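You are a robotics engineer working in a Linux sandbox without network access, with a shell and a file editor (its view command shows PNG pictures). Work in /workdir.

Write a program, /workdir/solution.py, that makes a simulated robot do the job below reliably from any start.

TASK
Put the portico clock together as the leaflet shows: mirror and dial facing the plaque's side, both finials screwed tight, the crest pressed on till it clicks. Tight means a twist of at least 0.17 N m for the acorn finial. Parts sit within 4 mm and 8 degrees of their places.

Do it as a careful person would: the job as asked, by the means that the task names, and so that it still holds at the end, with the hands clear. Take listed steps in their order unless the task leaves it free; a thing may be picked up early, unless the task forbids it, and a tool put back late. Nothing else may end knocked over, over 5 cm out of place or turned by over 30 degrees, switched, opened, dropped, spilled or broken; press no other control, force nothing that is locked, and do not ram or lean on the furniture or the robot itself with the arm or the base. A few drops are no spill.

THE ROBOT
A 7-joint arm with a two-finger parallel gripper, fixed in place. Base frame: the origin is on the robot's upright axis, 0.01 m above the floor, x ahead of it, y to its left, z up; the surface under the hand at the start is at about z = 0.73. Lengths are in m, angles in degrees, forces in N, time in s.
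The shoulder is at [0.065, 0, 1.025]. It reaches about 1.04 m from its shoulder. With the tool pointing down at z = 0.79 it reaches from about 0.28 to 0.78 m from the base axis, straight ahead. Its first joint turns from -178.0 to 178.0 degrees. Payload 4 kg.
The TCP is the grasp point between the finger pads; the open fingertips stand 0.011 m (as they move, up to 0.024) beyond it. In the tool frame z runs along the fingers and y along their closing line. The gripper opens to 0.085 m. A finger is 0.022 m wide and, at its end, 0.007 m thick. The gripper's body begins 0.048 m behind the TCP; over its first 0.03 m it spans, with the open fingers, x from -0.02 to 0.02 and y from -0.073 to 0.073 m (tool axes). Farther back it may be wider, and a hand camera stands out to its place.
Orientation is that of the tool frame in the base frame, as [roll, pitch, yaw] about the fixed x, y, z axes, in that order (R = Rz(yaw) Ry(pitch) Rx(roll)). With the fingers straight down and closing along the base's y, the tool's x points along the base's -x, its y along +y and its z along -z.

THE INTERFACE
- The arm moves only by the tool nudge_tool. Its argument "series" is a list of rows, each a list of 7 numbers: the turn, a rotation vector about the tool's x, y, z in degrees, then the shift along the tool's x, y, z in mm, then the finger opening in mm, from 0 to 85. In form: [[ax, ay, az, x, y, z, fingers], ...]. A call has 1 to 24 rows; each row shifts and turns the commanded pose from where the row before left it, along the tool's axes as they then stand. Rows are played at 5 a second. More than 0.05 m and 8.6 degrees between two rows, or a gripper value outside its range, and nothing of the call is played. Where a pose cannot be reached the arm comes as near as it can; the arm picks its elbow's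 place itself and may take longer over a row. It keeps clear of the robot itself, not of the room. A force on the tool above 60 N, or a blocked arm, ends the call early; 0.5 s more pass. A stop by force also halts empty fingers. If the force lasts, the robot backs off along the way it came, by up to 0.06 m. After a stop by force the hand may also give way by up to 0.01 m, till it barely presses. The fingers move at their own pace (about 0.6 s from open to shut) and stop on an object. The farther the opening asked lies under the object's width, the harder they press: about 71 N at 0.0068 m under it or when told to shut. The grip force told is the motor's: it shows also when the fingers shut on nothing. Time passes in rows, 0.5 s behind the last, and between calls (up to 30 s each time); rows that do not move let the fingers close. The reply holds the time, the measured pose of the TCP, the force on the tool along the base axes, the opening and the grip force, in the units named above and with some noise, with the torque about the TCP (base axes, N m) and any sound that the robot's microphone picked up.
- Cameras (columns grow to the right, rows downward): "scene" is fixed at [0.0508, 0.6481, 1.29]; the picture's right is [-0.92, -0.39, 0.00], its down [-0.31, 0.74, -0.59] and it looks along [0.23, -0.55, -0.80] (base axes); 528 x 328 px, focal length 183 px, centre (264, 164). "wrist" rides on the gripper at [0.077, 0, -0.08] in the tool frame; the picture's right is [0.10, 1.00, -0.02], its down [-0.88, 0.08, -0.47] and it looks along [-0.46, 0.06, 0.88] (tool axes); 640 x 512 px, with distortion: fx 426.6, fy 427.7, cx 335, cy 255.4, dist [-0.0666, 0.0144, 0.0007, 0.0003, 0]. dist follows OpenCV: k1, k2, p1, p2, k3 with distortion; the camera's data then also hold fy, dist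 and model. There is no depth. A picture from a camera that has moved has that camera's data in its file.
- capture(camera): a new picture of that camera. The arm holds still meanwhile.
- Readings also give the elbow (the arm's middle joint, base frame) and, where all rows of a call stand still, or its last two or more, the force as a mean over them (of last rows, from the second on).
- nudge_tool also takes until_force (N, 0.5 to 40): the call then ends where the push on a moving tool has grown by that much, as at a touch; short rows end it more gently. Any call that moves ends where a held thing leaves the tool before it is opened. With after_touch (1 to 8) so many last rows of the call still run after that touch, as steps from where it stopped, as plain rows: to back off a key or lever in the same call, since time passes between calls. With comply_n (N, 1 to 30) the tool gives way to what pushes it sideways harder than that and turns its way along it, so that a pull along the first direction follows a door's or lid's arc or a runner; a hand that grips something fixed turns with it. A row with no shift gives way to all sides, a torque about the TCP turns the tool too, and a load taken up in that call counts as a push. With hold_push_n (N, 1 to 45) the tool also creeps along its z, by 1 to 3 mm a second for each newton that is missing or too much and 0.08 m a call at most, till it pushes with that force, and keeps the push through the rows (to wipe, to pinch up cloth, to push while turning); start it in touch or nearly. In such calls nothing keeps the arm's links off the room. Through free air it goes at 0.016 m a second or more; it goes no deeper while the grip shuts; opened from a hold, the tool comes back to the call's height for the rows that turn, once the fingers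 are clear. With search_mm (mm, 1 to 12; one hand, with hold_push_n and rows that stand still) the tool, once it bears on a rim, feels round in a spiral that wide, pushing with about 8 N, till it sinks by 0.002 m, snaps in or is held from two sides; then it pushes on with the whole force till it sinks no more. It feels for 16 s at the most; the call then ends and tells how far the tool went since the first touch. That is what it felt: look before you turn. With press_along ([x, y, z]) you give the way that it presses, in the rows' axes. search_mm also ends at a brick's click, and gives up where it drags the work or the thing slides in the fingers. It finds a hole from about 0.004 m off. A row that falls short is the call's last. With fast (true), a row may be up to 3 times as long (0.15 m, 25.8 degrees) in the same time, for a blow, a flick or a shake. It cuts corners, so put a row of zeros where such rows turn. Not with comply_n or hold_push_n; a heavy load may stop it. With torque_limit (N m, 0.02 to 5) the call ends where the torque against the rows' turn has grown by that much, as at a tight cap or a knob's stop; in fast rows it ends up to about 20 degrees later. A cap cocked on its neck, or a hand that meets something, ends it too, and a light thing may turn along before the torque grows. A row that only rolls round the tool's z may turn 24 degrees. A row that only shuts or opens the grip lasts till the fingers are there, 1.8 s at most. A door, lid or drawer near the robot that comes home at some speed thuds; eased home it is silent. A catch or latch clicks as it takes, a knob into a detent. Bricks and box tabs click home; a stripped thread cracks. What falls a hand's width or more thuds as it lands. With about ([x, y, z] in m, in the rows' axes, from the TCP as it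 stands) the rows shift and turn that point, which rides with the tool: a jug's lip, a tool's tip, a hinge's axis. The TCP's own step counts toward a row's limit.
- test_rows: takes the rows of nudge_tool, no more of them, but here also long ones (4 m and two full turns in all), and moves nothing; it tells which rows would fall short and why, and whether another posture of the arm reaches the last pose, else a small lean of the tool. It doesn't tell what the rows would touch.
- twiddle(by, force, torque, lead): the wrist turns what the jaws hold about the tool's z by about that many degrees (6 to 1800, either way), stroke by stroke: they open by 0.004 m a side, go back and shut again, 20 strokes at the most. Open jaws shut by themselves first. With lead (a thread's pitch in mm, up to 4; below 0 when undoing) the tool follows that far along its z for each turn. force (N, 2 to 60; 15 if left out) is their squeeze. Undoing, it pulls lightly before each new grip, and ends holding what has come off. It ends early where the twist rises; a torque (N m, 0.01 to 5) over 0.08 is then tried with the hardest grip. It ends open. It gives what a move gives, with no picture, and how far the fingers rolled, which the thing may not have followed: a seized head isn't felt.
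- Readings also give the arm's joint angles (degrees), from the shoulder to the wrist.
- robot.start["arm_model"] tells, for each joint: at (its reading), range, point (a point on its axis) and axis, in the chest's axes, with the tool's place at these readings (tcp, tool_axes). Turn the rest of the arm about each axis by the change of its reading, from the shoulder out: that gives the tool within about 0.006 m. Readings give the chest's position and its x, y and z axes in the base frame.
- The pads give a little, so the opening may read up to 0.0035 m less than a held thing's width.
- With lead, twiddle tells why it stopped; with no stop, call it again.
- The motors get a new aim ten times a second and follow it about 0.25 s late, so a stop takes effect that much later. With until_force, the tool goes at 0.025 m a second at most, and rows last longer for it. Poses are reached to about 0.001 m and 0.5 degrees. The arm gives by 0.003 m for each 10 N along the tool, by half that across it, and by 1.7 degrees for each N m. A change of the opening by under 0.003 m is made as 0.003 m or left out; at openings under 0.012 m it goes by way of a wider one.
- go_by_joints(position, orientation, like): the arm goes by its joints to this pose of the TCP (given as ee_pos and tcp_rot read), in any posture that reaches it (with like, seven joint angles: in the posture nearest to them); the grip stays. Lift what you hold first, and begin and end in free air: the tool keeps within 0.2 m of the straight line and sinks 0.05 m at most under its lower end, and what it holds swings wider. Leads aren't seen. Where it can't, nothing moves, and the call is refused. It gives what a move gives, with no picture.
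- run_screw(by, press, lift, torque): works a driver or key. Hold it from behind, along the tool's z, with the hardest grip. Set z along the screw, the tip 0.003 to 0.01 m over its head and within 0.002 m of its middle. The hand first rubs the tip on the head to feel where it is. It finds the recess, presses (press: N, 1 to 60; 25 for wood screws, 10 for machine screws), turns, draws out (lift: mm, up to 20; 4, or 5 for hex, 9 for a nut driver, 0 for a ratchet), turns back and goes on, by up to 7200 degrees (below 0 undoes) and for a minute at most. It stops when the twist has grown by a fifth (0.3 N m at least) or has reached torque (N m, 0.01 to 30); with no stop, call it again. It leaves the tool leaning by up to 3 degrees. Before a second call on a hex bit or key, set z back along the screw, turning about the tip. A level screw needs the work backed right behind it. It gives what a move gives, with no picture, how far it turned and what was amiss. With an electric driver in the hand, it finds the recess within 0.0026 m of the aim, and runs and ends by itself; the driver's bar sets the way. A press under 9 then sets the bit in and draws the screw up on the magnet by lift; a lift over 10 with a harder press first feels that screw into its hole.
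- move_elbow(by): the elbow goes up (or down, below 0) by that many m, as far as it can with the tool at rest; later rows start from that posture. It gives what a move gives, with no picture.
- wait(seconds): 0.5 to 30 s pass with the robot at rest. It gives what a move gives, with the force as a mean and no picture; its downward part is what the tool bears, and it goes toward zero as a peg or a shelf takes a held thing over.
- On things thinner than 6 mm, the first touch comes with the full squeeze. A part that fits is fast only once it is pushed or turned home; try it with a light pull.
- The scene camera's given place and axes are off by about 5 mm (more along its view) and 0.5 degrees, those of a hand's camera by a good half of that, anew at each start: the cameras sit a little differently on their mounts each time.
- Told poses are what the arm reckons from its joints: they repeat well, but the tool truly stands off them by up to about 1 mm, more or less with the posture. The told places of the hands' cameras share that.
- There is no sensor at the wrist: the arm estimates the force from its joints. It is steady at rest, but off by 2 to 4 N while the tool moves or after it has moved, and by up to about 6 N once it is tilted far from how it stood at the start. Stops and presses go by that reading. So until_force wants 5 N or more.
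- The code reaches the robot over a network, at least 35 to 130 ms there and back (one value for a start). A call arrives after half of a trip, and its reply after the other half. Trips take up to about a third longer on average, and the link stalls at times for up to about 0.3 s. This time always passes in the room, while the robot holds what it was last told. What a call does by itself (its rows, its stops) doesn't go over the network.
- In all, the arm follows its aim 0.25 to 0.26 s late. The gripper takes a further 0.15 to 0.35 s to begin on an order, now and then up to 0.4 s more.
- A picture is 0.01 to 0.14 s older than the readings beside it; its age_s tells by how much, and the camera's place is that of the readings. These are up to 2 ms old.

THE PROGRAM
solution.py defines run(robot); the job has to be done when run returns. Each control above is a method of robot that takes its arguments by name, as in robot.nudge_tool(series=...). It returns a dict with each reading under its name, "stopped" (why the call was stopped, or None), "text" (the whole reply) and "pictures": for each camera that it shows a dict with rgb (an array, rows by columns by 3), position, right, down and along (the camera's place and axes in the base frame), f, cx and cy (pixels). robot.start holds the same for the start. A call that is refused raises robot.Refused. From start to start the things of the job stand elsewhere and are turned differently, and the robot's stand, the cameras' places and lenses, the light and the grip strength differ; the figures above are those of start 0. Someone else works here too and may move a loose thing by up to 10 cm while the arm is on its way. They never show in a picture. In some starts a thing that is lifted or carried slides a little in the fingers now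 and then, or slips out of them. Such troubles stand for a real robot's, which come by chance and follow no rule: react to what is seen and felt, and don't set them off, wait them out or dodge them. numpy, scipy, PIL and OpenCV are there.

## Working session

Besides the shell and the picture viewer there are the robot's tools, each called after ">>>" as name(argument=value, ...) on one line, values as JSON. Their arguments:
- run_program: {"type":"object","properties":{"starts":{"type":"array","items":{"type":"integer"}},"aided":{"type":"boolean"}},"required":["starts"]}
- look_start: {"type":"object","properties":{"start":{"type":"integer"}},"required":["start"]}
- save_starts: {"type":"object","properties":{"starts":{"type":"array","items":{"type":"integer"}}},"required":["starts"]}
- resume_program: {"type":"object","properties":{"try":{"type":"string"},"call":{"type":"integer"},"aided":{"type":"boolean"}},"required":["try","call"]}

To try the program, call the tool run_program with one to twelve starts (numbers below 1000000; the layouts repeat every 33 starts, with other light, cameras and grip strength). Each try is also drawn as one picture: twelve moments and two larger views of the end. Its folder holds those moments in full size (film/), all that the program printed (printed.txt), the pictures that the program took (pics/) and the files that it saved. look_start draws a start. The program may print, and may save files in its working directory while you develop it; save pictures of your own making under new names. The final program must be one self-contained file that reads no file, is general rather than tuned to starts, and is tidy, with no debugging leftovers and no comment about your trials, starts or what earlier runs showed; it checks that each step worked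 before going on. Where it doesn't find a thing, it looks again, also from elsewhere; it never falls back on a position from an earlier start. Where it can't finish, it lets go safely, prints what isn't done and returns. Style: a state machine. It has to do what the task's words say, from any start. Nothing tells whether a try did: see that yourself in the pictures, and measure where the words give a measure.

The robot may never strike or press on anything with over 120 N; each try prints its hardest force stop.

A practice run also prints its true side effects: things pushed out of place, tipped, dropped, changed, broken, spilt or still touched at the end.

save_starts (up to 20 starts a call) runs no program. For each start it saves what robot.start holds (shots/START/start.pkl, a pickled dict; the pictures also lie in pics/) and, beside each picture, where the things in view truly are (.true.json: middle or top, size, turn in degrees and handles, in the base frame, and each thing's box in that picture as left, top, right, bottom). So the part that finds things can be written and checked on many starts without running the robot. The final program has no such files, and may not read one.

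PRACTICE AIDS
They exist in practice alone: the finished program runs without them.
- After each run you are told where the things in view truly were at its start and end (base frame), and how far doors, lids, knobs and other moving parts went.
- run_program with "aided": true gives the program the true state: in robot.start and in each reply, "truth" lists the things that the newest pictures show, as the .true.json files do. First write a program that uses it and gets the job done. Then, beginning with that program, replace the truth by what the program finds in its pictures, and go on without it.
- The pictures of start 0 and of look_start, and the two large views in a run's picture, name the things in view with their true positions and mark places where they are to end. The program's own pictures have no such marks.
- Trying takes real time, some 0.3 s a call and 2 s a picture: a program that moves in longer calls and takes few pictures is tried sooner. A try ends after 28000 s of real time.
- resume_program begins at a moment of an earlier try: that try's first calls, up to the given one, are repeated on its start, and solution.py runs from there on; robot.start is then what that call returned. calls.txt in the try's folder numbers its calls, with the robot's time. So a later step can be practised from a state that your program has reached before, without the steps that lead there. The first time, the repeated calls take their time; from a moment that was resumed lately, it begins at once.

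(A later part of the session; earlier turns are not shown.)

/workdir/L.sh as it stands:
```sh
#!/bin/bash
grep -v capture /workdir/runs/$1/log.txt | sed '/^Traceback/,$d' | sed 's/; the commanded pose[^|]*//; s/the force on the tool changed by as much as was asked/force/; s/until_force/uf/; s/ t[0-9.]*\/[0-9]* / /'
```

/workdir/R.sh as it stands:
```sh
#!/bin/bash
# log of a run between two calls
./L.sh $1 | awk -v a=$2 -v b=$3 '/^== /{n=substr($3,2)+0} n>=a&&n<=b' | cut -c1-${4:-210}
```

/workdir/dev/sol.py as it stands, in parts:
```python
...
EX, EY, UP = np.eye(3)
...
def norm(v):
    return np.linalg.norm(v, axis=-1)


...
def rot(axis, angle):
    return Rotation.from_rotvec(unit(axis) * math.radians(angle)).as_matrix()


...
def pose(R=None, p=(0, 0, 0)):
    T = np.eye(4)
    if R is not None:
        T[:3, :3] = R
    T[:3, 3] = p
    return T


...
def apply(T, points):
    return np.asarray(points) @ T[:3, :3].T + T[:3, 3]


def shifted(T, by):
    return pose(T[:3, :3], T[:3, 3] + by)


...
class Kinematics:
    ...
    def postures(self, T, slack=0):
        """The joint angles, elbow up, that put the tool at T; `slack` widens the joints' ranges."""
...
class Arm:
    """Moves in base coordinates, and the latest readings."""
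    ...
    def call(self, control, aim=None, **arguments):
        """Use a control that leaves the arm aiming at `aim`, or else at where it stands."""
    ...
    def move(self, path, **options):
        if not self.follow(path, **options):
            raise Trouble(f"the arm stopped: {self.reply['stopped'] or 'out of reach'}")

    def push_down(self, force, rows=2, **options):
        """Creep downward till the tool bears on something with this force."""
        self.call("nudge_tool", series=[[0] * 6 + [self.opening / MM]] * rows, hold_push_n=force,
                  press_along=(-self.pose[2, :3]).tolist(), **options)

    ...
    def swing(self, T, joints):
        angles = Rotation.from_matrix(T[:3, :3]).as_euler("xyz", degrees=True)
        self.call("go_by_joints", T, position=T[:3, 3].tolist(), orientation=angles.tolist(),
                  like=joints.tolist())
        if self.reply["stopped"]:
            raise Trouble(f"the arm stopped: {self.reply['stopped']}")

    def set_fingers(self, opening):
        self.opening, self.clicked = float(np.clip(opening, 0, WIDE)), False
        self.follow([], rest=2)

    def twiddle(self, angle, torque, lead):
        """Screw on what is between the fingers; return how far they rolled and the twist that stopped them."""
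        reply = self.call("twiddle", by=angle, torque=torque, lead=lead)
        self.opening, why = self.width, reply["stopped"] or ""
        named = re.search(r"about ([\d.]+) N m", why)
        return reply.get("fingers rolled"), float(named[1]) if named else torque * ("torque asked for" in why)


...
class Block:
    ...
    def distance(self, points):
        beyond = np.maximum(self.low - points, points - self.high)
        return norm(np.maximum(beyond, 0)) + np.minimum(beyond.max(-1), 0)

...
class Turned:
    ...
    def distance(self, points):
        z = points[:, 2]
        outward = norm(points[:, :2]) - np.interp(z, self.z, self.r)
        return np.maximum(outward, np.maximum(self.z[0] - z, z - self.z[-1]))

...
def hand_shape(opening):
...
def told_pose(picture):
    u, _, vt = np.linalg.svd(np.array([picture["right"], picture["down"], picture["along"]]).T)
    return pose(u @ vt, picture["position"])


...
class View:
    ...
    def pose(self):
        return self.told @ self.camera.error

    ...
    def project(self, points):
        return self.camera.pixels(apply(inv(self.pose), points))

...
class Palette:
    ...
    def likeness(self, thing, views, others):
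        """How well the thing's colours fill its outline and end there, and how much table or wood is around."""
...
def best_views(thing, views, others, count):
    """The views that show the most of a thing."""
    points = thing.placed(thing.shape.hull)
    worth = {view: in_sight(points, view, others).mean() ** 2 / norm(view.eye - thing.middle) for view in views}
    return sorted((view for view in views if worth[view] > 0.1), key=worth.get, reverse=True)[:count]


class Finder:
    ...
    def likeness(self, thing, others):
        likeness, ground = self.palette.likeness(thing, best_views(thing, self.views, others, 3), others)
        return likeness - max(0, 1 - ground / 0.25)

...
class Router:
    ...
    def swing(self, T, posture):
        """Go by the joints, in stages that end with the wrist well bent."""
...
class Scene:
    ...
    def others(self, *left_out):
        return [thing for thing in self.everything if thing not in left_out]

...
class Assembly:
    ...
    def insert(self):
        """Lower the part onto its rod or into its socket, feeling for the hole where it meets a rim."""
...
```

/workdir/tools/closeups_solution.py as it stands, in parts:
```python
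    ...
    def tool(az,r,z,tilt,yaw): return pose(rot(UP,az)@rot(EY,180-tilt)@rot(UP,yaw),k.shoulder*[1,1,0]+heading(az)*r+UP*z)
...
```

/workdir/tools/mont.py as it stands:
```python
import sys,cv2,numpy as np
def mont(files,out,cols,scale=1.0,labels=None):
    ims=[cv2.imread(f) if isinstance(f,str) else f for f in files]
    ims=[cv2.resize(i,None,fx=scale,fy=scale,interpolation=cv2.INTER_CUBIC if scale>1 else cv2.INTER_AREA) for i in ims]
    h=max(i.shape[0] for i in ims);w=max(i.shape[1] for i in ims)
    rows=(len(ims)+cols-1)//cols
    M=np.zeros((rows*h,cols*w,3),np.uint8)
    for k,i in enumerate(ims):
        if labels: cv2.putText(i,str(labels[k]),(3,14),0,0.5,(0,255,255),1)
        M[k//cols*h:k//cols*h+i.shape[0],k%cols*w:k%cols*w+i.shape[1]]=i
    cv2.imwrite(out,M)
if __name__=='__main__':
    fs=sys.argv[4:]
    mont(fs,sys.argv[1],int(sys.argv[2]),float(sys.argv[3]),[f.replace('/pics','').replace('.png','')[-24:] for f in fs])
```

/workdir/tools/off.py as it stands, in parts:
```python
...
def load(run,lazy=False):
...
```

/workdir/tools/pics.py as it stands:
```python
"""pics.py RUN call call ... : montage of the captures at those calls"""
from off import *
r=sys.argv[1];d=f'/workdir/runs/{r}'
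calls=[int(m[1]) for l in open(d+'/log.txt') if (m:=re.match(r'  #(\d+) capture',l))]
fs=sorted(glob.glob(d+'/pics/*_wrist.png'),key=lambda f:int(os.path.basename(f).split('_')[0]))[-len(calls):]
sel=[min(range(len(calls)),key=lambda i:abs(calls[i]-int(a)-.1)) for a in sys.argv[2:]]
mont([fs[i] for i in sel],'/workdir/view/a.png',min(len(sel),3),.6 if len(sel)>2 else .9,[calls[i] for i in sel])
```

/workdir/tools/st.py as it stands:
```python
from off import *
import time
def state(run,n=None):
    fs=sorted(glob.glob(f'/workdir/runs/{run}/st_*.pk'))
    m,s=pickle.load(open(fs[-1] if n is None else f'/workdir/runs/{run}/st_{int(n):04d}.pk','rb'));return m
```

>>> resume_program(try="015_start134", call=404, aided=true)

```text
start 134: the program ran to its end; ended at 985 s after 53 calls; force stops 0; side effects: the hand isn't clear of portico plinth; picture: runs/016_start134/film.png
truly, at the start (base frame, m): clock plinth middle [0.628, 0.391, 0.823], turned -138.0 degrees; round column base middle [0.53, 0.708, 0.753], turned -88.0 degrees; alabaster column middle [0.278, 0.56, 0.783], turned -148.0 degrees; square capital middle [0.364, 0.553, 0.753], turned 113.0 degrees; round column base middle [0.803, 0.257, 0.753], turned -80.0 degrees; alabaster column middle [0.681, 0.011, 0.783], turned 124.0 degrees; square capital middle [0.608, 0.226, 0.753], turned -142.0 degrees; clock bridge middle [0.436, 0.332, 0.77], turned -60.0 degrees; clock mirror middle [0.399, 0.601, 0.811], turned 135.0 degrees; blue urn middle [0.322, 0.511, 0.772], turned 46.0 degrees; clock drum middle [0.559, 0.084, 0.796], turned -88.0 degrees; acorn finial middle [0.599, 0.51, 0.756], turned -105.0 degrees; pine cone crest middle [0.5, 0.161, 0.755], turned 162.0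 degrees; bridge rest middle [0.415, 0.3, 0.752], turned -83.0 degrees; mirror holder middle [0.445, 0.583, 0.763], turned -52.0 degrees
truly, at the end (base frame, m): clock plinth middle [0.537, 0.333, 0.823], turned -137.0 degrees; round column base middle [0.486, 0.284, 0.783], turned -167.0 degrees; alabaster column middle [0.589, 0.381, 0.828], turned 173.0 degrees; round column base middle [0.589, 0.381, 0.783], turned -94.0 degrees; alabaster column middle [0.485, 0.284, 0.828], turned 139.0 degrees; clock bridge middle [0.537, 0.332, 0.893], turned 44.0 degrees; clock mirror middle [0.551, 0.318, 0.826], turned -137.0 degrees; blue urn middle [0.526, 0.345, 0.803], turned 139.0 degrees; clock drum middle [0.559, 0.084, 0.796], turned -88.0 degrees; acorn finial middle [0.486, 0.284, 0.916], turned -35.0 degrees; pine cone crest middle [0.5, 0.161, 0.755], turned 162.0 degrees; bridge rest middle [0.408, 0.296, 0.753], turned -87.0 degrees; mirror holder middle [0.445, 0.583, 0.763], turned -52.0 degrees; movement holder middle [0.78, 0.112, 0.76], turned -87.0 degrees
```

```bash
cd /workdir; ./L.sh 016_start134 | sed "s/'hold_push_n'/hp/;s/'torque_limit'/tl/;s/'press_along[^]]*\]//; s/ q\[[^]]*,\([-0-9]*\)\]/ j7=\1/; s/('clock bri[^)]*), //" | cut -c1-220
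```

```text
  #405 nudge11 {hp: 10,tl: 0.1} p[0.4845,0.2836,0.9281] F[-1.7,0.9,-2.3] M-0.02 w22.4/38 j7=-55 stopped in row 6: the torque grew by the amount asked
  #406 nudge3  p[0.4845,0.2836,0.9281] F[-1.65,0.95,-2.52] M-0.03 w22.4/38 j7=-55 
  #407 nudge2  p[0.4845,0.2836,0.9281] F[-1.77,0.96,-2.77] M-0.01 w32.3/0 j7=-55 
   T [('clock pli', [0.536, 0.332, 0.823], -137.0, 0), ('acorn fin', [0.484, 0.284, 0.917], -32.0, 0)] h 8.4
  #409 nudge8  p[0.4846,0.2834,0.9277] F[-0.2,-2.1,-1.1] M-0.08 w32.3/0 j7=78 
   T [('clock pli', [0.536, 0.332, 0.823], -137.0, 0), ('acorn fin', [0.484, 0.284, 0.917], -32.0, 0)] h 8.0
  #411 nudge2  p[0.4842,0.2835,0.9286] F[-1.42,-1.75,-1.74] M-0.06 w22.4/39 j7=78 
  #412 nudge18 {hp: 10,tl: 0.1} p[0.4843,0.2838,0.9276] F[-3.8,-1.9,8.6] M-0.09 w22.4/38 j7=-100 
  #413 nudge2  p[0.4843,0.2838,0.9276] F[-1.28,0.54,-3.9] M-0.08 w32.3/0 j7=-100 
  #414 nudge10  p[0.4847,0.2836,0.9202] F[-0.6,0.0,-4.1] M-0.09 w32.3/0 j7=96 
   T [('clock pli', [0.536, 0.332, 0.823], -137.0, 0), ('acorn fin', [0.484, 0.284, 0.917], 120.0, 0)] h 0.5
  #416 nudge2  p[0.4846,0.2836,0.9206] F[-0.36,-0.66,-3.91] M-0.11 w22.4/38 j7=96 
  #417 nudge19 {hp: 10,tl: 0.1} p[0.4846,0.2835,0.9206] F[-2.3,-1.0,-2.9] M-0.04 w22.4/38 j7=86 stopped in row 2: the torque grew by the amount asked
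  #418 nudge3  p[0.4846,0.2835,0.9206] F[-2.19,-0.9,-3.2] M-0.03 w22.4/38 j7=86 
  #419 nudge2  p[0.4846,0.2835,0.9207] F[-0.77,0.38,-3.63] M-0.09 w32.1/0 j7=86 
   T [('clock pli', [0.536, 0.332, 0.823], -137.0, 0), ('acorn fin', [0.484, 0.284, 0.917], 109.0, 0)] h 1.0
  #421 nudge3  p[0.4856,0.2829,0.92] F[-2.4,1.9,-1.9] M-0.05 w32.1/0 j7=46 
  #422 nudge2  p[0.4849,0.2827,0.9201] F[-3.02,1.15,-0.7] M-0.01 w22.0/37 j7=47 
  #423 nudge4 {hp: 15,} p[0.4849,0.2827,0.9201] F[-6.93,-2.05,13.16] M-0.01 w22.0/37 j7=47 
  #424 nudge16 {hp: 15,tl: 0.12} p[0.4853,0.2832,0.92] F[-7.3,-3.9,15.9] M-0.17 w22.0/38 j7=26 
  #425 nudge3  p[0.4853,0.2832,0.92] F[-7.63,-3.94,16.46] M-0.19 w22.0/38 j7=26 
  #426 nudge2  p[0.4853,0.2831,0.92] F[-0.74,-0.08,-2.63] M-0.12 w32.1/0 j7=26 
   T [('clock pli', [0.537, 0.333, 0.823], -137.0, 0), ('acorn fin', [0.485, 0.284, 0.916], 86.0, 0)] h 0.3
  #428 nudge2  p[0.4851,0.2832,0.9201] F[-0.51,-0.33,-2.61] M-0.11 w22.0/38 j7=26 
  #429 nudge4 {hp: 15,} p[0.4851,0.2832,0.92] F[-5.43,-3.79,12.95] M-0.11 w22.0/38 j7=26 
  #430 nudge16 {hp: 15,tl: 0.17} p[0.4848,0.2834,0.92] F[-10.3,-2.8,15.5] M-0.07 w22.0/38 j7=5 
  #431 nudge3  p[0.4848,0.2834,0.92] F[-9.93,-2.38,14.61] M-0.1 w22.0/37 j7=5 
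  #432 nudge2  p[0.4848,0.2834,0.92] F[-3.23,1.64,-3.85] M-0.08 w32.1/0 j7=5 
   T [('clock pli', [0.537, 0.333, 0.823], -137.0, 0), ('acorn fin', [0.485, 0.284, 0.916], 61.0, 0)] h 0.3
  #434 nudge2  p[0.4848,0.2834,0.92] F[-3.15,1.42,-3.7] M-0.06 w22.0/38 j7=5 
  #435 nudge4 {hp: 15,} p[0.4848,0.2834,0.92] F[-6.99,-1.59,12.27] M-0.08 w22.0/38 j7=5 
  #436 nudge16 {hp: 15,tl: 0.21} p[0.4846,0.2837,0.9199] F[-4.9,-2.4,15.4] M-0.04 w22.0/37 j7=-16 
  #437 nudge3  p[0.4846,0.2837,0.9199] F[-4.9,-2.42,15.23] M-0.05 w22.0/38 j7=-16 
  #438 nudge2  p[0.4846,0.2837,0.92] F[0.47,0.27,-1.15] M-0.05 w32.1/0 j7=-16 
   T [('clock pli', [0.537, 0.333, 0.823], -137.0, 0), ('acorn fin', [0.486, 0.284, 0.916], 37.0, 0)] h 0.3
  #440 nudge2  p[0.4846,0.2837,0.92] F[1.06,-0.17,-1.46] M-0.05 w22.0/38 j7=-16 
  #441 nudge4 {hp: 15,} p[0.4847,0.2837,0.92] F[-2.41,-2.98,12.69] M-0.08 w22.0/38 j7=-16 
  #442 nudge16 {hp: 15,tl: 0.25} p[0.4847,0.2839,0.9202] F[-3.8,-3.7,16.0] M-0.06 w22.0/38 j7=-36 
  #443 nudge3  p[0.4848,0.2839,0.9202] F[-3.69,-3.81,16.02] M-0.07 w22.0/38 j7=-36 
  #444 nudge2  p[0.4847,0.2839,0.9203] F[0.63,0.0,-1.7] M-0.09 w32.1/0 j7=-36 
   T [('clock pli', [0.537, 0.333, 0.823], -137.0, 0), ('acorn fin', [0.486, 0.284, 0.916], 13.0, 0)] h 0.6
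  #446 nudge2  p[0.4847,0.2838,0.9204] F[0.22,0.23,-1.97] M-0.08 w22.0/38 j7=-36 
  #447 nudge4 {hp: 15,} p[0.4848,0.2838,0.9203] F[-2.81,-2.62,12.94] M-0.06 w22.0/38 j7=-36 
  #448 nudge16 {hp: 15,tl: 0.3} p[0.4849,0.2841,0.9202] F[-6.2,-4.3,15.6] M-0.06 w22.0/38 j7=-57 
  #449 nudge3  p[0.4849,0.2842,0.9202] F[-6.24,-4.3,15.63] M-0.07 w22.0/37 j7=-57 
  #450 nudge2  p[0.4849,0.2842,0.9204] F[-2.11,-1.51,-2.7] M-0.09 w32.1/0 j7=-57 
   T [('clock pli', [0.537, 0.333, 0.823], -137.0, 0), ('acorn fin', [0.486, 0.284, 0.916], -11.0, 0)] h 0.7
  #452 nudge2  p[0.4848,0.2841,0.9203] F[-2.66,-1.75,-2.89] M-0.08 w22.0/38 j7=-57 
  #453 nudge4 {hp: 15,} p[0.4848,0.2841,0.9203] F[-6.35,-4.28,12.39] M-0.11 w22.0/37 j7=-57 
  #454 nudge16 {hp: 15,tl: 0.35} p[0.4851,0.2844,0.9202] F[-5.3,-1.2,13.0] M-0.04 w22.0/38 j7=-78 
  #455 nudge3  p[0.4851,0.2844,0.9202] F[-5.23,-1.17,12.97] M-0.06 w22.0/38 j7=-78 
  #456 nudge2  p[0.4851,0.2844,0.9203] F[-0.98,0.96,-2.45] M-0.02 w32.1/0 j7=-78 
   T [('clock pli', [0.537, 0.333, 0.823], -137.0, 0), ('acorn fin', [0.486, 0.284, 0.916], -35.0, 0)] h 0.6
```

```bash
cd /workdir && cat > exp.py <<'E'
def tr():
    robot.capture(camera='wrist')
    log('   T',[(t['name'][:9],t['centre'],t['yaw'],t['tilt']) for t in robot.truth if t['name'] in('clock plinth',) or (t['name']=='acorn finial' and t['centre'][2]>.85)],'h',round(m.height/MM,1))
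def roll(a,per,**o):
    n=int(np.ceil(abs(a)/per));return arm.call('nudge_tool',series=[[0,0,a/n,0,0,0,arm.opening/MM]]*n,**o)
def mom():
    M=[robot.r.wait(seconds=.5)['moment'][2] for _ in range(5)];log('   M',M);return np.mean(M)
shut=arm.opening
for i in range(4):
    if arm.twiddle(900,.07,1.25)[1]: break
tr()
roll(arm.joints[6]-40,24)
for tq,push in ((.2,15),(.25,15),(.3,15),(.35,15),(.45,15),(.45,0)):
    arm.set_fingers(shut)
    a=mom()
    if push: arm.push_down(push,rows=4)
    roll(36 if push else 12,1.5,torque_limit=tq,**({'hold_push_n':push} if push else {}))
    b=mom()
    arm.set_fingers(32*MM);c=mom();log('TWIST',round(b-a,3),round(b-c,3));tr()
    arm.call('nudge_tool',series=[[0,0,0,0,0,-20,32]]);log('h',round(m.height/MM,1))
    arm.call('nudge_tool',series=[[0,0,0,0,0,m.height/MM-1,32]])
E
```

```text
(no output)
```

>>> resume_program(try="015_start134", call=404, aided=true)

```text
start 134: the program ran to its end; ended at 1242 s after 136 calls; force stops 0; side effects: the hand isn't clear of portico plinth; picture: runs/017_start134/film.png
truly, at the start (base frame, m): clock plinth middle [0.628, 0.391, 0.823], turned -138.0 degrees; round column base middle [0.53, 0.708, 0.753], turned -88.0 degrees; alabaster column middle [0.278, 0.56, 0.783], turned -148.0 degrees; square capital middle [0.364, 0.553, 0.753], turned 113.0 degrees; round column base middle [0.803, 0.257, 0.753], turned -80.0 degrees; alabaster column middle [0.681, 0.011, 0.783], turned 124.0 degrees; square capital middle [0.608, 0.226, 0.753], turned -142.0 degrees; clock bridge middle [0.436, 0.332, 0.77], turned -60.0 degrees; clock mirror middle [0.399, 0.601, 0.811], turned 135.0 degrees; blue urn middle [0.322, 0.511, 0.772], turned 46.0 degrees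; clock drum middle [0.559, 0.084, 0.796], turned -88.0 degrees; acorn finial middle [0.599, 0.51, 0.756], turned -105.0 degrees; pine cone crest middle [0.5, 0.161, 0.755], turned 162.0 degrees; bridge rest middle [0.415, 0.3, 0.752], turned -83.0 degrees; mirror holder middle [0.445, 0.583, 0.763], turned -52.0 degrees
truly, at the end (base frame, m): clock plinth middle [0.544, 0.321, 0.823], turned -146.0 degrees; round column base middle [0.486, 0.282, 0.783], turned -176.0 degrees; alabaster column middle [0.603, 0.361, 0.828], turned 164.0 degrees; round column base middle [0.603, 0.36, 0.783], turned -104.0 degrees; alabaster column middle [0.485, 0.282, 0.828], turned 129.0 degrees; clock bridge middle [0.544, 0.321, 0.893], turned 34.0 degrees; clock mirror middle [0.555, 0.305, 0.826], turned -146.0 degrees; blue urn middle [0.535, 0.335, 0.803], turned 129.0 degrees; clock drum middle [0.559, 0.084, 0.796], turned -88.0 degrees; acorn finial middle [0.485, 0.281, 0.91], turned 102.0 degrees; pine cone crest middle [0.5, 0.161, 0.755], turned 162.0 degrees; bridge rest middle [0.408, 0.296, 0.753], turned -87.0 degrees; mirror holder middle [0.445, 0.583, 0.763], turned -52.0 degrees; movement holder middle [0.78, 0.112, 0.76], turned -87.0 degrees
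```

```bash
cd /workdir; ./L.sh 017_start134 | sed "s/'hold_push_n'/hp/;s/'torque_limit'/tl/;s/'press_along[^]]*\]//; s/ q\[[^]]*,\([-0-9]*\)\]/ j7=\1/" | grep -v 'nudge2 ' | cut -c1-220
```

```text
  #405 twidd {'by': 900,'torque': 0.07,'lead': 1.25} p[0.485,0.2818,0.9264] F[-0.99,0.29,-1.31] M-0.08 w34.4/0 j7=-163 fingers rolled: 900.0 | strokes: 6
  #406 twidd {'by': 900,'torque': 0.07,'lead': 1.25} p[0.4844,0.2829,0.9242] F[-1.23,0.27,-2.12] M-0.08 w34.4/0 j7=-176 fingers rolled: 740.0 | strokes: 5
  #407 twidd {'by': 900,'torque': 0.07,'lead': 1.25} p[0.4847,0.2818,0.9223] F[0.14,0.73,-3.99] M-0.11 w34.4/0 j7=-20 fingers rolled: 759.0 | strokes: 7 | stopped: the twist at the wrist rose to the torque asked for
   T [('clock pli', [0.536, 0.331, 0.823], -136.0, 0), ('acorn fin', [0.485, 0.282, 0.91], 136.0, 0)] h 2.6
  #409 nudge3  p[0.4852,0.2813,0.922] F[-0.9,0.9,-3.4] M0.01 w34.4/0 j7=13 
   M [0.02, 0.0, 0.01, 0.01, 0.0]
  #411 nudge4 {hp: 15,} p[0.4849,0.282,0.9226] F[-4.42,-3.22,12.2] M-0.01 w22.4/38 j7=13 
  #412 nudge24 {tl: 0.2,hp: 15} p[0.485,0.282,0.9225] F[-3.8,-0.7,-1.5] M0.06 w22.4/38 j7=5 stopped in row 8: the torque grew by the amount asked
   M [0.0, 0.03, -0.03, 0.01, -0.02]
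   M [0.03, 0.02, 0.01, 0.03, 0.02]
TWIST -0.01 -0.024
   T [('clock pli', [0.536, 0.331, 0.823], -136.0, 0), ('acorn fin', [0.485, 0.281, 0.91], 126.0, 0)] h 2.8
  #415 nudge1  p[0.4848,0.2817,0.943] F[0.9,1.5,-3.9] M-0.1 w32.1/0 j7=6 
h 23.3
  #416 nudge1  p[0.4854,0.2823,0.9197] F[-1.0,0.2,-3.1] M0.0 w32.1/0 j7=5 
   M [-0.08, -0.06, -0.08, -0.04, -0.02]
  #418 nudge4 {hp: 15,} p[0.4852,0.2823,0.9198] F[-4.37,-2.79,12.52] M0.05 w22.4/38 j7=5 
  #419 nudge24 {tl: 0.25,hp: 15} p[0.4852,0.2823,0.9198] F[-1.4,0.1,0.0] M-0.1 w22.4/38 j7=3 stopped in row 3: the torque grew by the amount asked
   M [-0.08, 0.13, -0.02, -0.08, -0.09]
   M [0.03, 0.03, 0.02, 0.01, 0.0]
TWIST 0.028 -0.046
   T [('clock pli', [0.536, 0.331, 0.823], -136.0, 0), ('acorn fin', [0.485, 0.281, 0.91], 124.0, 0)] h 0.1
  #422 nudge1  p[0.4853,0.2817,0.9392] F[-1.2,1.5,-5.2] M-0.08 w31.6/0 j7=4 
h 19.5
  #423 nudge1  p[0.4851,0.2824,0.9211] F[0.2,0.4,-4.0] M0.04 w31.6/0 j7=4 
   M [-0.03, 0.07, 0.06, -0.03, 0.18]
  #425 nudge4 {hp: 15,} p[0.4852,0.2822,0.9213] F[-2.79,-2.89,12.49] M0.02 w22.4/37 j7=4 
  #426 nudge24 {tl: 0.3,hp: 15} p[0.4853,0.2822,0.9213] F[-0.7,-1.5,-1.4] M-0.09 w22.4/38 j7=-3 stopped in row 6: the torque grew by the amount asked
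   M [0.05, -0.11, 0.16, -0.06, 0.16]
   M [0.03, 0.02, 0.03, 0.04, 0.05]
TWIST -0.01 0.006
   T [('clock pli', [0.536, 0.331, 0.823], -136.0, 0), ('acorn fin', [0.485, 0.281, 0.91], 117.0, 0)] h 1.6
  #429 nudge1  p[0.4855,0.282,0.9412] F[-2.3,0.9,-2.1] M-0.02 w31.6/0 j7=-2 
h 21.5
  #430 nudge1  p[0.486,0.2825,0.9201] F[0.0,0.3,-1.3] M0.02 w31.6/0 j7=-3 
   M [0.15, 0.09, 0.09, 0.16, -0.13]
  #432 nudge4 {hp: 15,} p[0.4859,0.2824,0.9206] F[-2.97,-2.43,12.99] M0.03 w22.4/37 j7=-3 
  #433 nudge24 {tl: 0.35,hp: 15} p[0.4859,0.2823,0.9206] F[-1.0,-0.3,-1.7] M-0.27 w22.4/38 j7=-4 stopped in row 3: the torque grew by the amount asked
   M [-0.17, 0.06, 0.13, 0.1, 0.05]
   M [0.03, 0.03, 0.03, 0.03, 0.03]
TWIST -0.038 0.004
   T [('clock pli', [0.536, 0.331, 0.823], -136.0, 0), ('acorn fin', [0.485, 0.281, 0.91], 116.0, 0)] h 0.9
  #436 nudge1  p[0.4857,0.2821,0.94] F[-2.5,-0.7,-4.2] M-0.07 w31.6/0 j7=-3 
h 20.3
  #437 nudge1  p[0.4857,0.2826,0.9211] F[-2.5,1.3,-2.7] M0.0 w31.6/0 j7=-3 
   M [0.17, 0.02, -0.15, -0.11, 0.02]
  #439 nudge4 {hp: 15,} p[0.4857,0.2825,0.9211] F[-5.56,-1.54,12.61] M0.08 w22.4/38 j7=-3 
  #440 nudge24 {tl: 0.45,hp: 15} p[0.4858,0.2824,0.9211] F[-1.6,0.9,-3.6] M-0.03 w22.4/38 j7=-6 stopped in row 4: the torque grew by the amount asked
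   M [0.24, -0.14, 0.13, 0.16, 0.24]
   M [0.01, 0.04, 0.04, 0.02, 0.05]
TWIST 0.136 0.094
   T [('clock pli', [0.536, 0.331, 0.823], -136.0, 0), ('acorn fin', [0.485, 0.281, 0.91], 113.0, 0)] h 1.4
  #443 nudge1  p[0.4856,0.2827,0.9411] F[0.9,-0.6,-2.4] M0.05 w31.6/0 j7=-6 
h 21.4
  #444 nudge1  p[0.4857,0.2828,0.9203] F[-3.1,0.5,-2.2] M0.04 w31.6/0 j7=-6 
   M [0.26, -0.07, 0.09, 0.15, 0.08]
  #446 nudge8 {tl: 0.45} p[0.4865,0.2824,0.9204] F[-0.8,0.2,-0.8] M0.41 w22.0/37 j7=-16 
   M [0.03, -0.12, -0.15, -0.1, -0.11]
   M [-0.02, -0.03, -0.03, -0.04, -0.03]
TWIST -0.192 -0.06
   T [('clock pli', [0.544, 0.321, 0.823], -146.0, 0), ('acorn fin', [0.485, 0.281, 0.91], 102.0, 0)] h 0.7
  #449 nudge1  p[0.486,0.2824,0.9409] F[-3.0,-0.1,-2.2] M-0.04 w31.6/0 j7=-16 
h 21.2
  #450 nudge1  p[0.4868,0.2826,0.9199] F[-1.4,1.2,-2.1] M0.04 w31.6/0 j7=-16 
```

```bash
cd /workdir && grep -o ' t[0-9.]*/[0-9]*' runs/017_start134/log.txt | sed -n '1,5p;$p' | tr '\n' ' '; echo; grep -o ' t[0-9.]*/[0-9]*' runs/016_start134/log.txt | sed -n '1p;$p' | tr '\n' ' '; echo; ps aux --sort=-%cpu | head -4 | cut -c1-150; ./R.sh 015_start142 570 578 200 | sed 's/ q\[[^]]*\]//'; ./R.sh 015_start146 474 488 200 | sed 's/ q\[[^]]*\]//'; grep -h -E '^(glimpse|screwed)' runs/015_start14[26]/log.txt | tr '\n' ';'
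```

```text
 t954.1/239  t1013.4/448  t1091.3/828  t1092.8/831  t1094.3/835  t1242.2/1264 
 t895.7/1050  t985.0/1517 
USER       PID %CPU %MEM    VSZ   RSS TTY      STAT START   TIME COMMAND
root         1  0.3  0.3  65492 13204 ?        S<Ll 10:48   2:37 /process_api --firecracker-init --addr 0.0.0.0:2024 --max-ws-buffer-size 32768 --bloc
root      3274  0.2  0.0      0     0 ?        I    19:43   0:32 [kdamond.0]
== LIFT @574 cpu215
  #575 nudge7 {'uf': 20} p[0.5127,0.1108,0.863] F[1.1,-1.1,-2.9] w34.3/89 
== CARRY @575 cpu215
  #576 nudge20  p[0.4169,0.3524,1.0476] F[1.8,-1.7,-1.2] w34.3/88 
  #577 nudge2  p[0.4165,0.3528,1.0069] F[1.6,0.2,-2.1] w34.3/89 
slip 0.0 0.55 | [0.0,-0.0,0.1,0.0,0.0,-0.0] 0.55 was 0.54
   truth drum [0.8, -1.0, 0.0] tilt 0.2 0 yaw 113.3 113.0 
clock 0.58 [0.5,-0.8,0.0,0.0,0.0,0.1]
   truth plinth [1.1, -0.8, -0.1] tilt 0.0 0 yaw 113.2 114.0 
== INSERT @578 cpu216
  #579 nudge3 {'uf': 8} p[0.4161,0.3532,1.0009] F[0.9,-0.1,-2.0] w34.3/89 
  #580 nudge2 {'uf': 8} p[0.4175,0.3528,0.9974] F[0.0,0.6,-0.9] w34.3/89 
  #581 nudge11 {'uf': 6} p[0.4171,0.3527,0.9915] F[1.5,-0.5,-2.5] w34.3/88 stopped in row 11: force
BLOCKED at -1.5 aside 1.5
  #582 nudge2 {'hold_push_n': 8,'press_along': [-0.01,0.0,1.0],'search_mm': 4} p[0.418,0.3507,0.9819] F[1.44,-0.24,4.99] w34.3/89 the tool went since the first touch: [0.001,
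found at [2.8,-0.2,11.1,-0.0,-0.8,-0.1]
GUARD
== LIFT @478 cpu284
  #479 nudge7 {'uf': 20} p[0.6969,0.2082,0.8463] F[1.1,-1.5,-1.8] w35.2/40 
== CARRY @479 cpu284
  #480 nudge21  p[0.394,0.4344,0.9947] F[0.8,0.5,-1.8] w35.2/40 
slip -0.0 0.56 | [-0.0,0.1,0.1,0.0,0.0,-0.0] 0.56 was 0.57
   truth drum [-0.0, 0.8, -0.4] tilt 0.2 0 yaw -52.0 -52.0 
clock 0.67 [0.1,-0.2,-0.0,0.0,0.0,0.2]
   truth plinth [1.1, -0.1, -0.1] tilt 0.0 0 yaw -51.9 -52.0 
== INSERT @481 cpu285
  #482 nudge4 {'uf': 8} p[0.3949,0.4336,0.9887] F[0.7,-0.4,-1.0] w35.2/39 
  #483 nudge3 {'uf': 8} p[0.3957,0.4333,0.9837] F[-1.2,-0.4,-1.6] w35.2/40 
  #484 nudge10 {'uf': 6} p[0.395,0.4328,0.9739] F[0.5,-0.8,1.0] w35.2/40 
entered -6.2 aside 0.5
  #485 nudge2 {'uf': 10} p[0.3951,0.4329,0.971] F[0.2,0.3,0.4] w35.2/40 
  #486 nudge10 {'uf': 6} p[0.3951,0.4329,0.969] F[0.4,1.0,0.0] w35.2/39 stopped in row 8: force
seated at 1.8
== RELEASE @486 cpu285
  #487 nudge2  p[0.3951,0.4329,0.969] F[0.51,1.01,0.07] w48.4/0 
  #488 nudge4  p[0.3949,0.4323,1.0192] F[2.7,-0.2,0.5] w48.4/0 
== CHECK @488 cpu285
clock 0.67 [0.1,0.1,0.0,0.0,0.0,-0.2]
glimpse [0.6,-2.3,0.0,-1.2,0.0,-1.4] 0.37
  #490 nudge14  p[0.3326,0.3617,1.0496] F[0.5,-0.2,1.0] w48.4/0 
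  #492 nudge8  p[0.2995,0.4338,1.049] F[0.1,0.5,0.1] w48.4/0 
  #494 nudge19  p[0.4004,0.4337,1.0834] F[-0.4,-1.5,-0.6] w48.4/0 
clock 0.59 [-0.1,0.4,0.0,0.0,0.0,0.0]
inspect [0.6,0.6,2.1,1.5,-0.0,0.4] 0.61
   truth drum [0.5, 1.2, -1.9] tilt 0.0 0 yaw -52.1 -52.0 
glimpse [-0.0,-0.7,0.0,0.0,0.0,3.4] 0.73;glimpse [-18.1,-0.1,0.0,-0.8,-0.0,-0.1] 0.37;glimpse [-1.4,0.2,0.0,0.0,-0.0,1.2] 0.8;glimpse [0.5,-0.7,0.0,-0.0,-0.0,0.1] 0.86;glimpse [0.6,0.8,0.0,-0.0,0.0,18.3] 0.67;glimpse [0.5,-0.5,0.0,0.0,0.0,-6.4] 0.72;glimpse [0.5,-0.0,0.0,-0.0,0.0,0.5] 0.89;glimpse [0.1,-0.2,0.0,-0.0,0.0,0.0] 0.86;glimpse [-0.7,-1.3,0.0,-0.0,0.0,0.0] 0.86;screwed to 5.7 900.0 0.0;screwed to 4.3 750.0 0.0;screwed to 4.1 296.0 0.3;screwed to 4.3 0.0 0.3;screwed to 5.3 900.0 0.0;screwed to 4.6 740.0 0.0;screwed to 4.0 302.0 0.3;screwed to 4.1 0.0 0.3;glimpse [0.4,-0.0,0.0,-0.0,0.0,-16.7] 0.66;glimpse [0.1,-0.4,-0.0,-0.0,-0.0,0.2] 0.71;glimpse [-0.3,1.8,0.0,-0.0,-0.0,-5.9] 0.78;glimpse [-1.0,0.9,0.0,-0.0,0.0,6.1] 0.77;glimpse [-0.2,0.8,0.0,-0.0,0.0,-25.5] 0.32;glimpse [0.1,-0.0,0.0,-0.0,-0.0,-2.9] 0.64;glimpse [0.1,-0.2,0.0,-0.0,-0.0,-0.8] 0.91;glimpse [-0.3,0.3,0.0,-0.0,-0.0,0.0] 0.94;glimpse [0.3,0.3,0.0,0.0,-0.0,0.0] 0.64;screwed to 6.2 900.0 0.0;screwed to 4.3 900.0 0.0;screwed to 2.7 487.0 0.3;screwed to 2.8 1.0 0.3;screwed to 7.2 900.0 0.0;screwed to 5.1 900.0 0.0;screwed to 4.1 460.0 0.3;screwed to 4.2 2.0 0.3;glimpse [0.6,-2.3,0.0,-1.2,0.0,-1.4] 0.37;
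```

```bash
cd /workdir && ./R.sh 015_start142 436 480 200 | grep -v -E 'nudge2 |truth' | head -48; cd tools; python3 pics.py 015_start142 54 83 444 164 286 449
```

```text
== CHOOSE @440 cpu188
PLAN finial ('finial', False, 102, 22, [5.6, 32.0, 70.0, 1.5, 0.8])
== PICK @440 cpu189
  #441 nudge5  p[0.2706,0.5078,0.819] F[0.6,-3.1,1.9] w36.4/0 q[59,57,14,68,-39,79,-42] 
standoff [0.1 0.5 0. ] 0.79
  #443 nudge9 {'uf': 10} p[0.2684,0.5075,0.8144] F[-0.7,-1.4,1.4] w36.4/0 q[60,56,14,69,-39,78,-42] stopped in row 4: force
  #445 nudge4  p[0.2949,0.5031,0.8568] F[-1.2,-1.1,1.8] w36.4/0 q[57,55,15,64,-38,85,-44] 
TROUBLE PICK the fingers met something on their way to the finial
== RECOVER @445 cpu189
  #446 nudge10 {'uf': 15} p[0.3211,0.4997,0.899] F[-1.5,-2.1,1.8] w36.4/0 q[54,54,15,57,-37,92,-46] 
== CHOOSE @446 cpu189
PLAN finial ('finial', False, 102, 22, [5.6, 32.0, 70.0, 1.5, 0.8])
  #447 nudge11  p[0.2272,0.5142,0.8808] F[2.2,-0.3,2.1] w36.4/0 q[80,40,15,81,-12,61,-21] 
  #449 nudge15  p[0.1625,0.5407,0.852] F[2.6,1.0,1.0] w36.4/0 q[103,60,16,59,20,85,4] 
== CHOOSE @450 cpu192
PLAN finial ('finial', False, 102, 22, [0.5, 2.0, 2.0, 0.0, 0.0])
== PICK @450 cpu193
  #451 nudge15  p[0.2288,0.5132,0.8517] F[0.5,-0.3,2.2] w36.4/0 q[59,44,-20,82,13,57,88] 
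  #452 nudge1  p[0.2281,0.5134,0.8273] F[1.8,-1.3,1.5] w36.4/0 q[59,46,-20,83,14,54,88] 
standoff [ 1.3 -0.5  0. ] 0.64
  #454 nudge9 {'uf': 10} p[0.2268,0.5139,0.7853] F[0.9,-1.5,2.8] w36.4/0 q[60,49,-18,85,14,49,88] 
  #455 nudge5 {'uf': 8} p[0.2282,0.5127,0.7764] F[0.0,-0.8,2.5] w36.4/0 q[61,50,-17,85,15,48,88] 
load planar [-0.2 -0.5 -0. ] 0.6
grip 22.4 22.8 88.8 [-0.6,0.1,-0.1,0.0,0.1,-0.5] 0.7
== LIFT @457 cpu193
  #458 nudge7 {'uf': 20} p[0.2284,0.5133,0.8071] F[0.5,-1.9,1.3] w22.8/89 q[60,48,-19,84,15,51,89] 
== CARRY @458 cpu193
  #459 nudge14  p[0.0491,0.5699,0.8097] F[3.3,-1.0,0.7] w22.8/89 q[93,47,5,81,-5,49,4] 
  #460 nudge1  p[0.0496,0.5688,0.7945] F[2.1,-1.5,0.8] w22.8/89 q[93,48,4,82,-5,48,5] 
slip -0.0 0.63 | [-0.0,-0.3,-0.4,0.0,0.0,-0.0] 0.64 was 0.7
== SET_DOWN @461 cpu194
  #462 nudge7 {'uf': 8} p[0.0499,0.5702,0.782] F[1.9,0.3,0.6] w22.8/89 q[94,50,5,81,-5,48,4] 
  #463 nudge11 {'uf': 5} p[0.0498,0.5703,0.7767] F[1.9,-0.9,2.3] w22.8/89 q[94,50,5,81,-5,47,4] stopped in row 9: force
seated at -0.3
== RELEASE @463 cpu194
  #465 nudge4  p[0.0496,0.5682,0.8265] F[1.8,-1.6,-0.3] w36.0/0 q[94,46,5,80,-4,53,3] 
== CHOOSE @465 cpu194
PLAN finial ('finial', False, 102, 22, [5.7, 62.0, 40.0, 1.4, 0.3])
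  #466 nudge8  p[0.0461,0.5498,0.8802] F[2.7,0.9,0.8] w36.0/0 q[89,41,-4,78,3,61,28] 
  #468 nudge13  p[0.1171,0.5741,0.8596] F[-2.7,-1.3,4.5] w36.0/0 q[66,63,-4,50,-30,91,-2] 
== CHOOSE @469 cpu195
PLAN finial ('finial', False, 102, 22, [5.7, 62.0, 40.0, 1.4, 0.3])
== PICK @469 cpu196
  #471 go_by  p[0.1217,0.6219,0.8343] F[0.6,-2.4,1.5] w36.0/0 q[74,49,-4,74,-19,51,-5] 
  #472 go_by  p[0.1096,0.6223,0.8598] F[1.6,-0.1,0.6] w36.0/0 q[84,38,-2,112,-6,-12,-1] 
  #473 go_by  p[0.0472,0.5825,0.9382] F[1.8,-1.9,-0.2] w36.0/0 q[89,31,-3,132,0,-45,2] 
  #474 nudge3  p[0.0485,0.5485,0.8234] F[-0.8,-0.4,-1.3] w36.0/0 q[89,53,-2,138,1,-73,2] 
standoff [ 0.1 -0.6  0. ] 0.68
```

View /workdir/view/a.png

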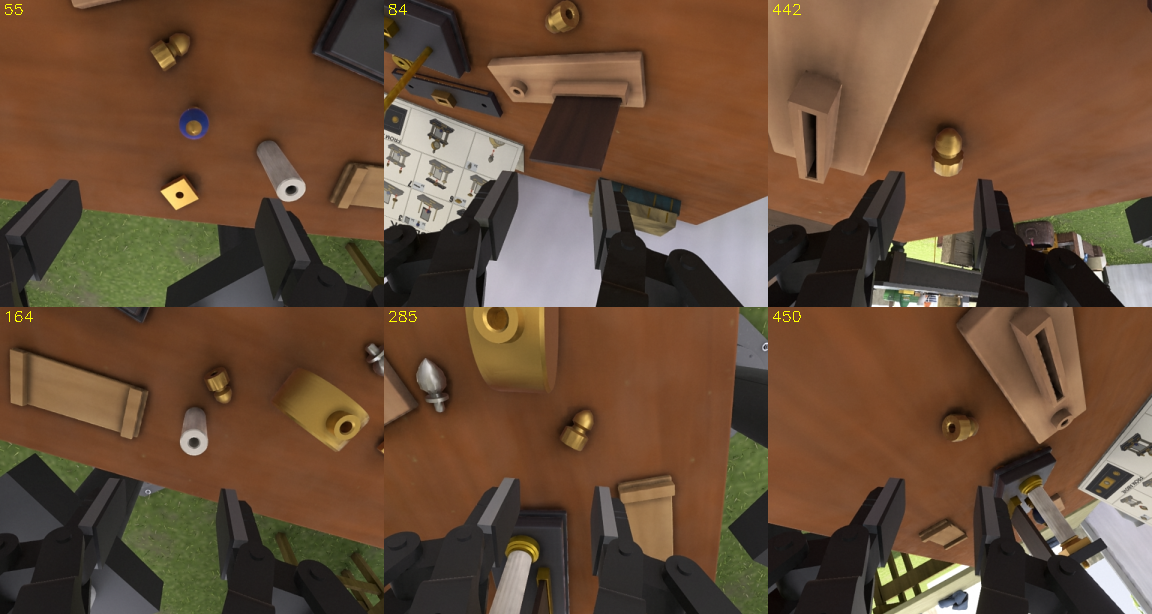

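```bash
cd /workdir/tools && cat > /tmp/d.py <<'E'
from st import *
cam,V=load('015_start142')
m=state('015_start142',440);sc=m.scene
v=[v for v in V if v.call==442][0];T=pose(v.tool[:3,:3],[0.2684,0.5075,0.8144])
H=hand_shape(.0364)
for t in sc.everything:
    p=apply(inv(T),t.cloud);d=H.distance(p);i=d.argmin()
    k=(p[:,2]<-.06)&(p[:,2]>-.33)
    if d[i]<.08: print(t.kind,round(d[i]*1e3),p[i]*1e3, k.any() and (p[k][norm(p[k][:,:2]).argmin()]*1e3))
for v in V:
    if 355<v.call<530:
        o=[(t['name'][:8],t['centre'][:2],t['yaw']) for t in v.truth if t['name'] in('clock plinth','mirror holder')]
        if o!=globals().get('last') and len(o)==2: print(v.call,o);last=o
for n,k in((52,'crest'),(80,'crest'),(161,'capital'),(282,'crest')):
    m=state('015_start142',n);sc=m.scene;cam.error=sc.camera.error
    vs=[v for v in V if v.call>n][:2]
    for p in sc.parts:
        if p.kind==k:
            print(n,k,[(v.call,v.project(p.middle).round(),round(norm(v.eye-p.middle),2),round(sc.palette.likeness(p,[v],sc.others(p))[0],2)) for v in best_views(p,vs,sc.others(p),2)])
E
PYTHONPATH=. python3 /tmp/d.py; cd ..; python3 tools/mont.py view/a.png 3 .65 runs/015_start142/film/{03,05,07}* runs/015_start146/film/{04,06,11}* 2>&1 | tail -1; ls runs/015_start142/film | head -3
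```

```text
00_0s.png
01_34s.png
02_76s.pngTraceback (most recent call last):
  File "/tmp/d.py", line 1, in <module>
    from st import *
  File "/workdir/tools/st.py", line 1, in <module>
    from off import *
  File "/workdir/tools/off.py", line 4, in <module>
    from sol import *
  File "/workdir/dev/sol.py", line 11, in <module>
    import cv2
ModuleNotFoundError: No module named 'cv2'
```

View /workdir/view/a.png

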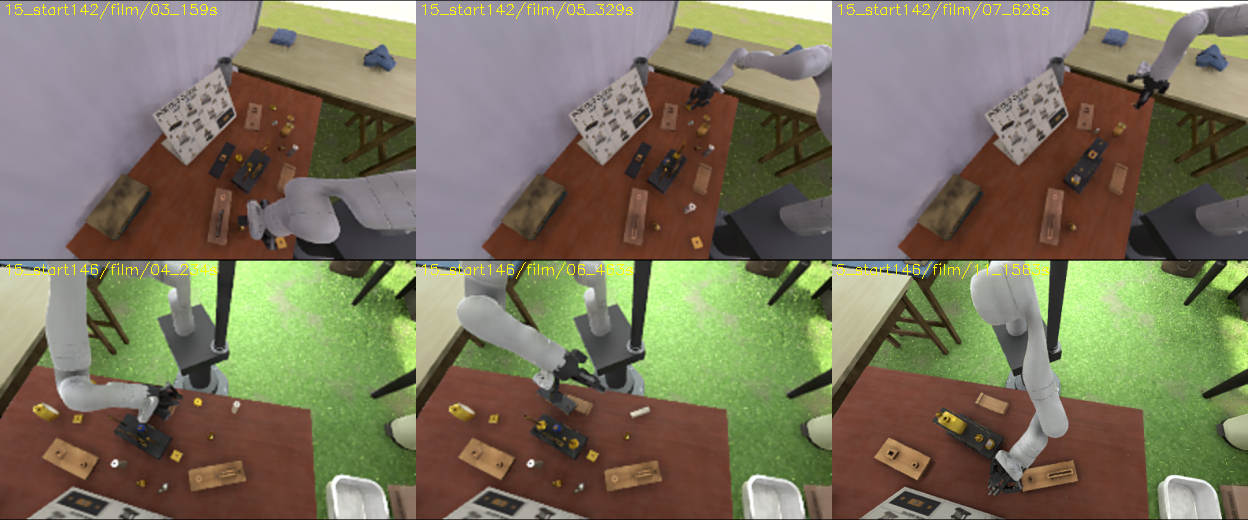

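```bash
cd /workdir/tools && cp /tmp/d.py d.py && python3 d.py; cd ..; python3 - <<'E'
import sys,glob,cv2;sys.path.insert(0,'tools')
from mont import mont
def c(f,x,y,r=60):
    im=cv2.imread(glob.glob(f)[0]);x,y=int(x/.65),int(y/.65);return im[max(y-r,0):y+r,x-r:x+r]
mont([c('runs/015_start142/film/05*',290,85),c('runs/015_start142/film/07*',320,75),c('runs/015_start146/film/04*',150,140),c('runs/015_start146/film/06*',150,110),c('runs/015_start146/film/11*',180,205)],'view/a.png',3,3.2)
E
```

```text
plinth 5 [  71.33   35.36 -130.18] [  44.5    53.24 -126.16]
finial 33 [ 4.74  2.57 52.58] False
mirror holder 26 [ 26.56 -34.24  42.22] False
363 [('clock pl', [0.41, 0.359], 117.0), ('mirror h', [0.299, 0.564], -33.0)]
515 [('clock pl', [0.418, 0.354], 113.0), ('mirror h', [0.299, 0.564], -33.0)]
52 crest [(57, array([429., 344.]), np.float64(0.71), np.float64(0.0))]
80 crest [(86, array([320., 492.]), np.float64(0.54), np.float64(0.0))]
161 capital [(166, array([215., 296.]), np.float64(0.58), np.float64(0.05))]
161 capital []
282 crest [(289, array([449., 322.]), np.float64(0.32), np.float64(0.0))]
```

View /workdir/view/a.png

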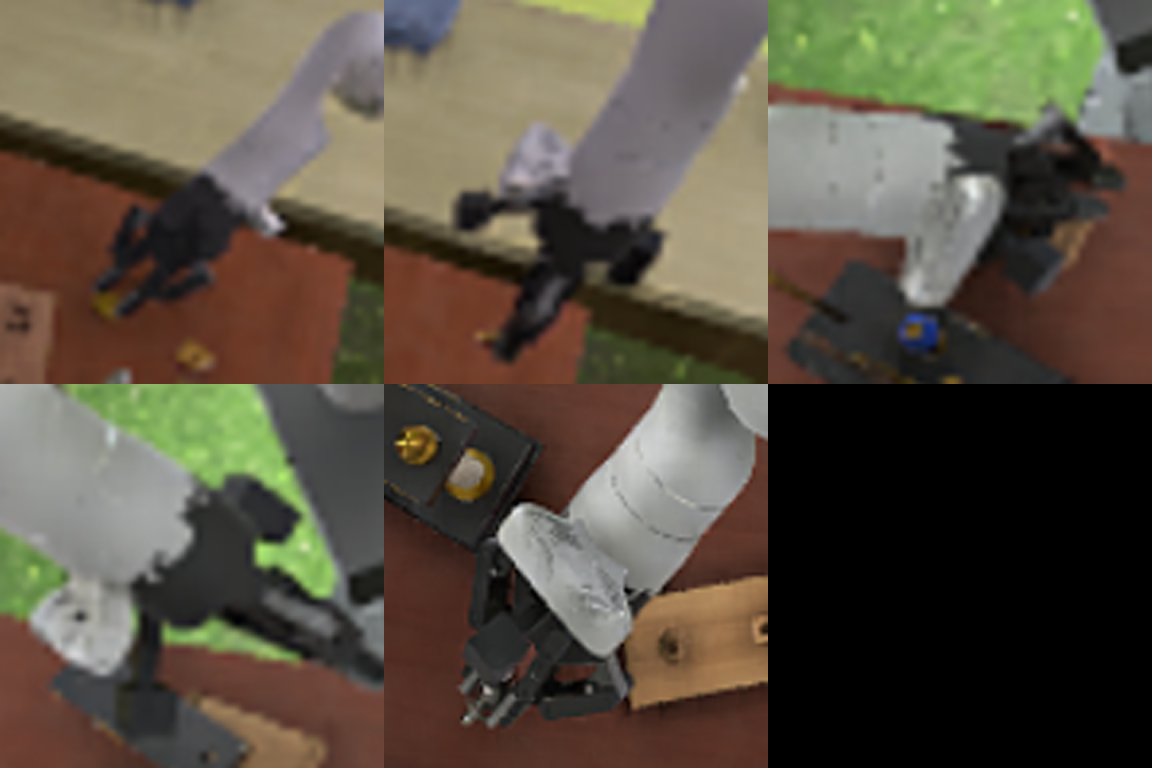

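```bash
cd /workdir && cp solution.py dev/stub.py && cat solution.py && cat > solution.py <<'E'
import sys;sys.path.insert(0,'/workdir/dev')
from sol import *
import pickle
def run(robot):
    arm=Arm(robot);p=robot.start['pictures']['scene'];C=told_pose(p);out=[]
    c=apply(C,[0,0,.26])
    for roll in (0,90,180,270):
        R=C[:3,:3]@rot(EX,-90)@rot(UP,roll+0.0);T=pose(R,c+.12*R[:,2])
        q=arm.kinematics.postures(T,6)
        if not q: continue
        arm.opening=.04
        arm.move([shifted(arm.aim,.001*UP)])
        arm.swing(T,q[0]);out.append((arm.pose,arm.width,robot.capture(camera='scene')['pictures']['scene']))
    pickle.dump(out,open('hand.pk','wb'))
E
```

```text
import sys,os;os.environ['OMP_NUM_THREADS']=os.environ['OPENBLAS_NUM_THREADS']='1';sys.path.insert(0,'/workdir/dev')
from devrun import run
```

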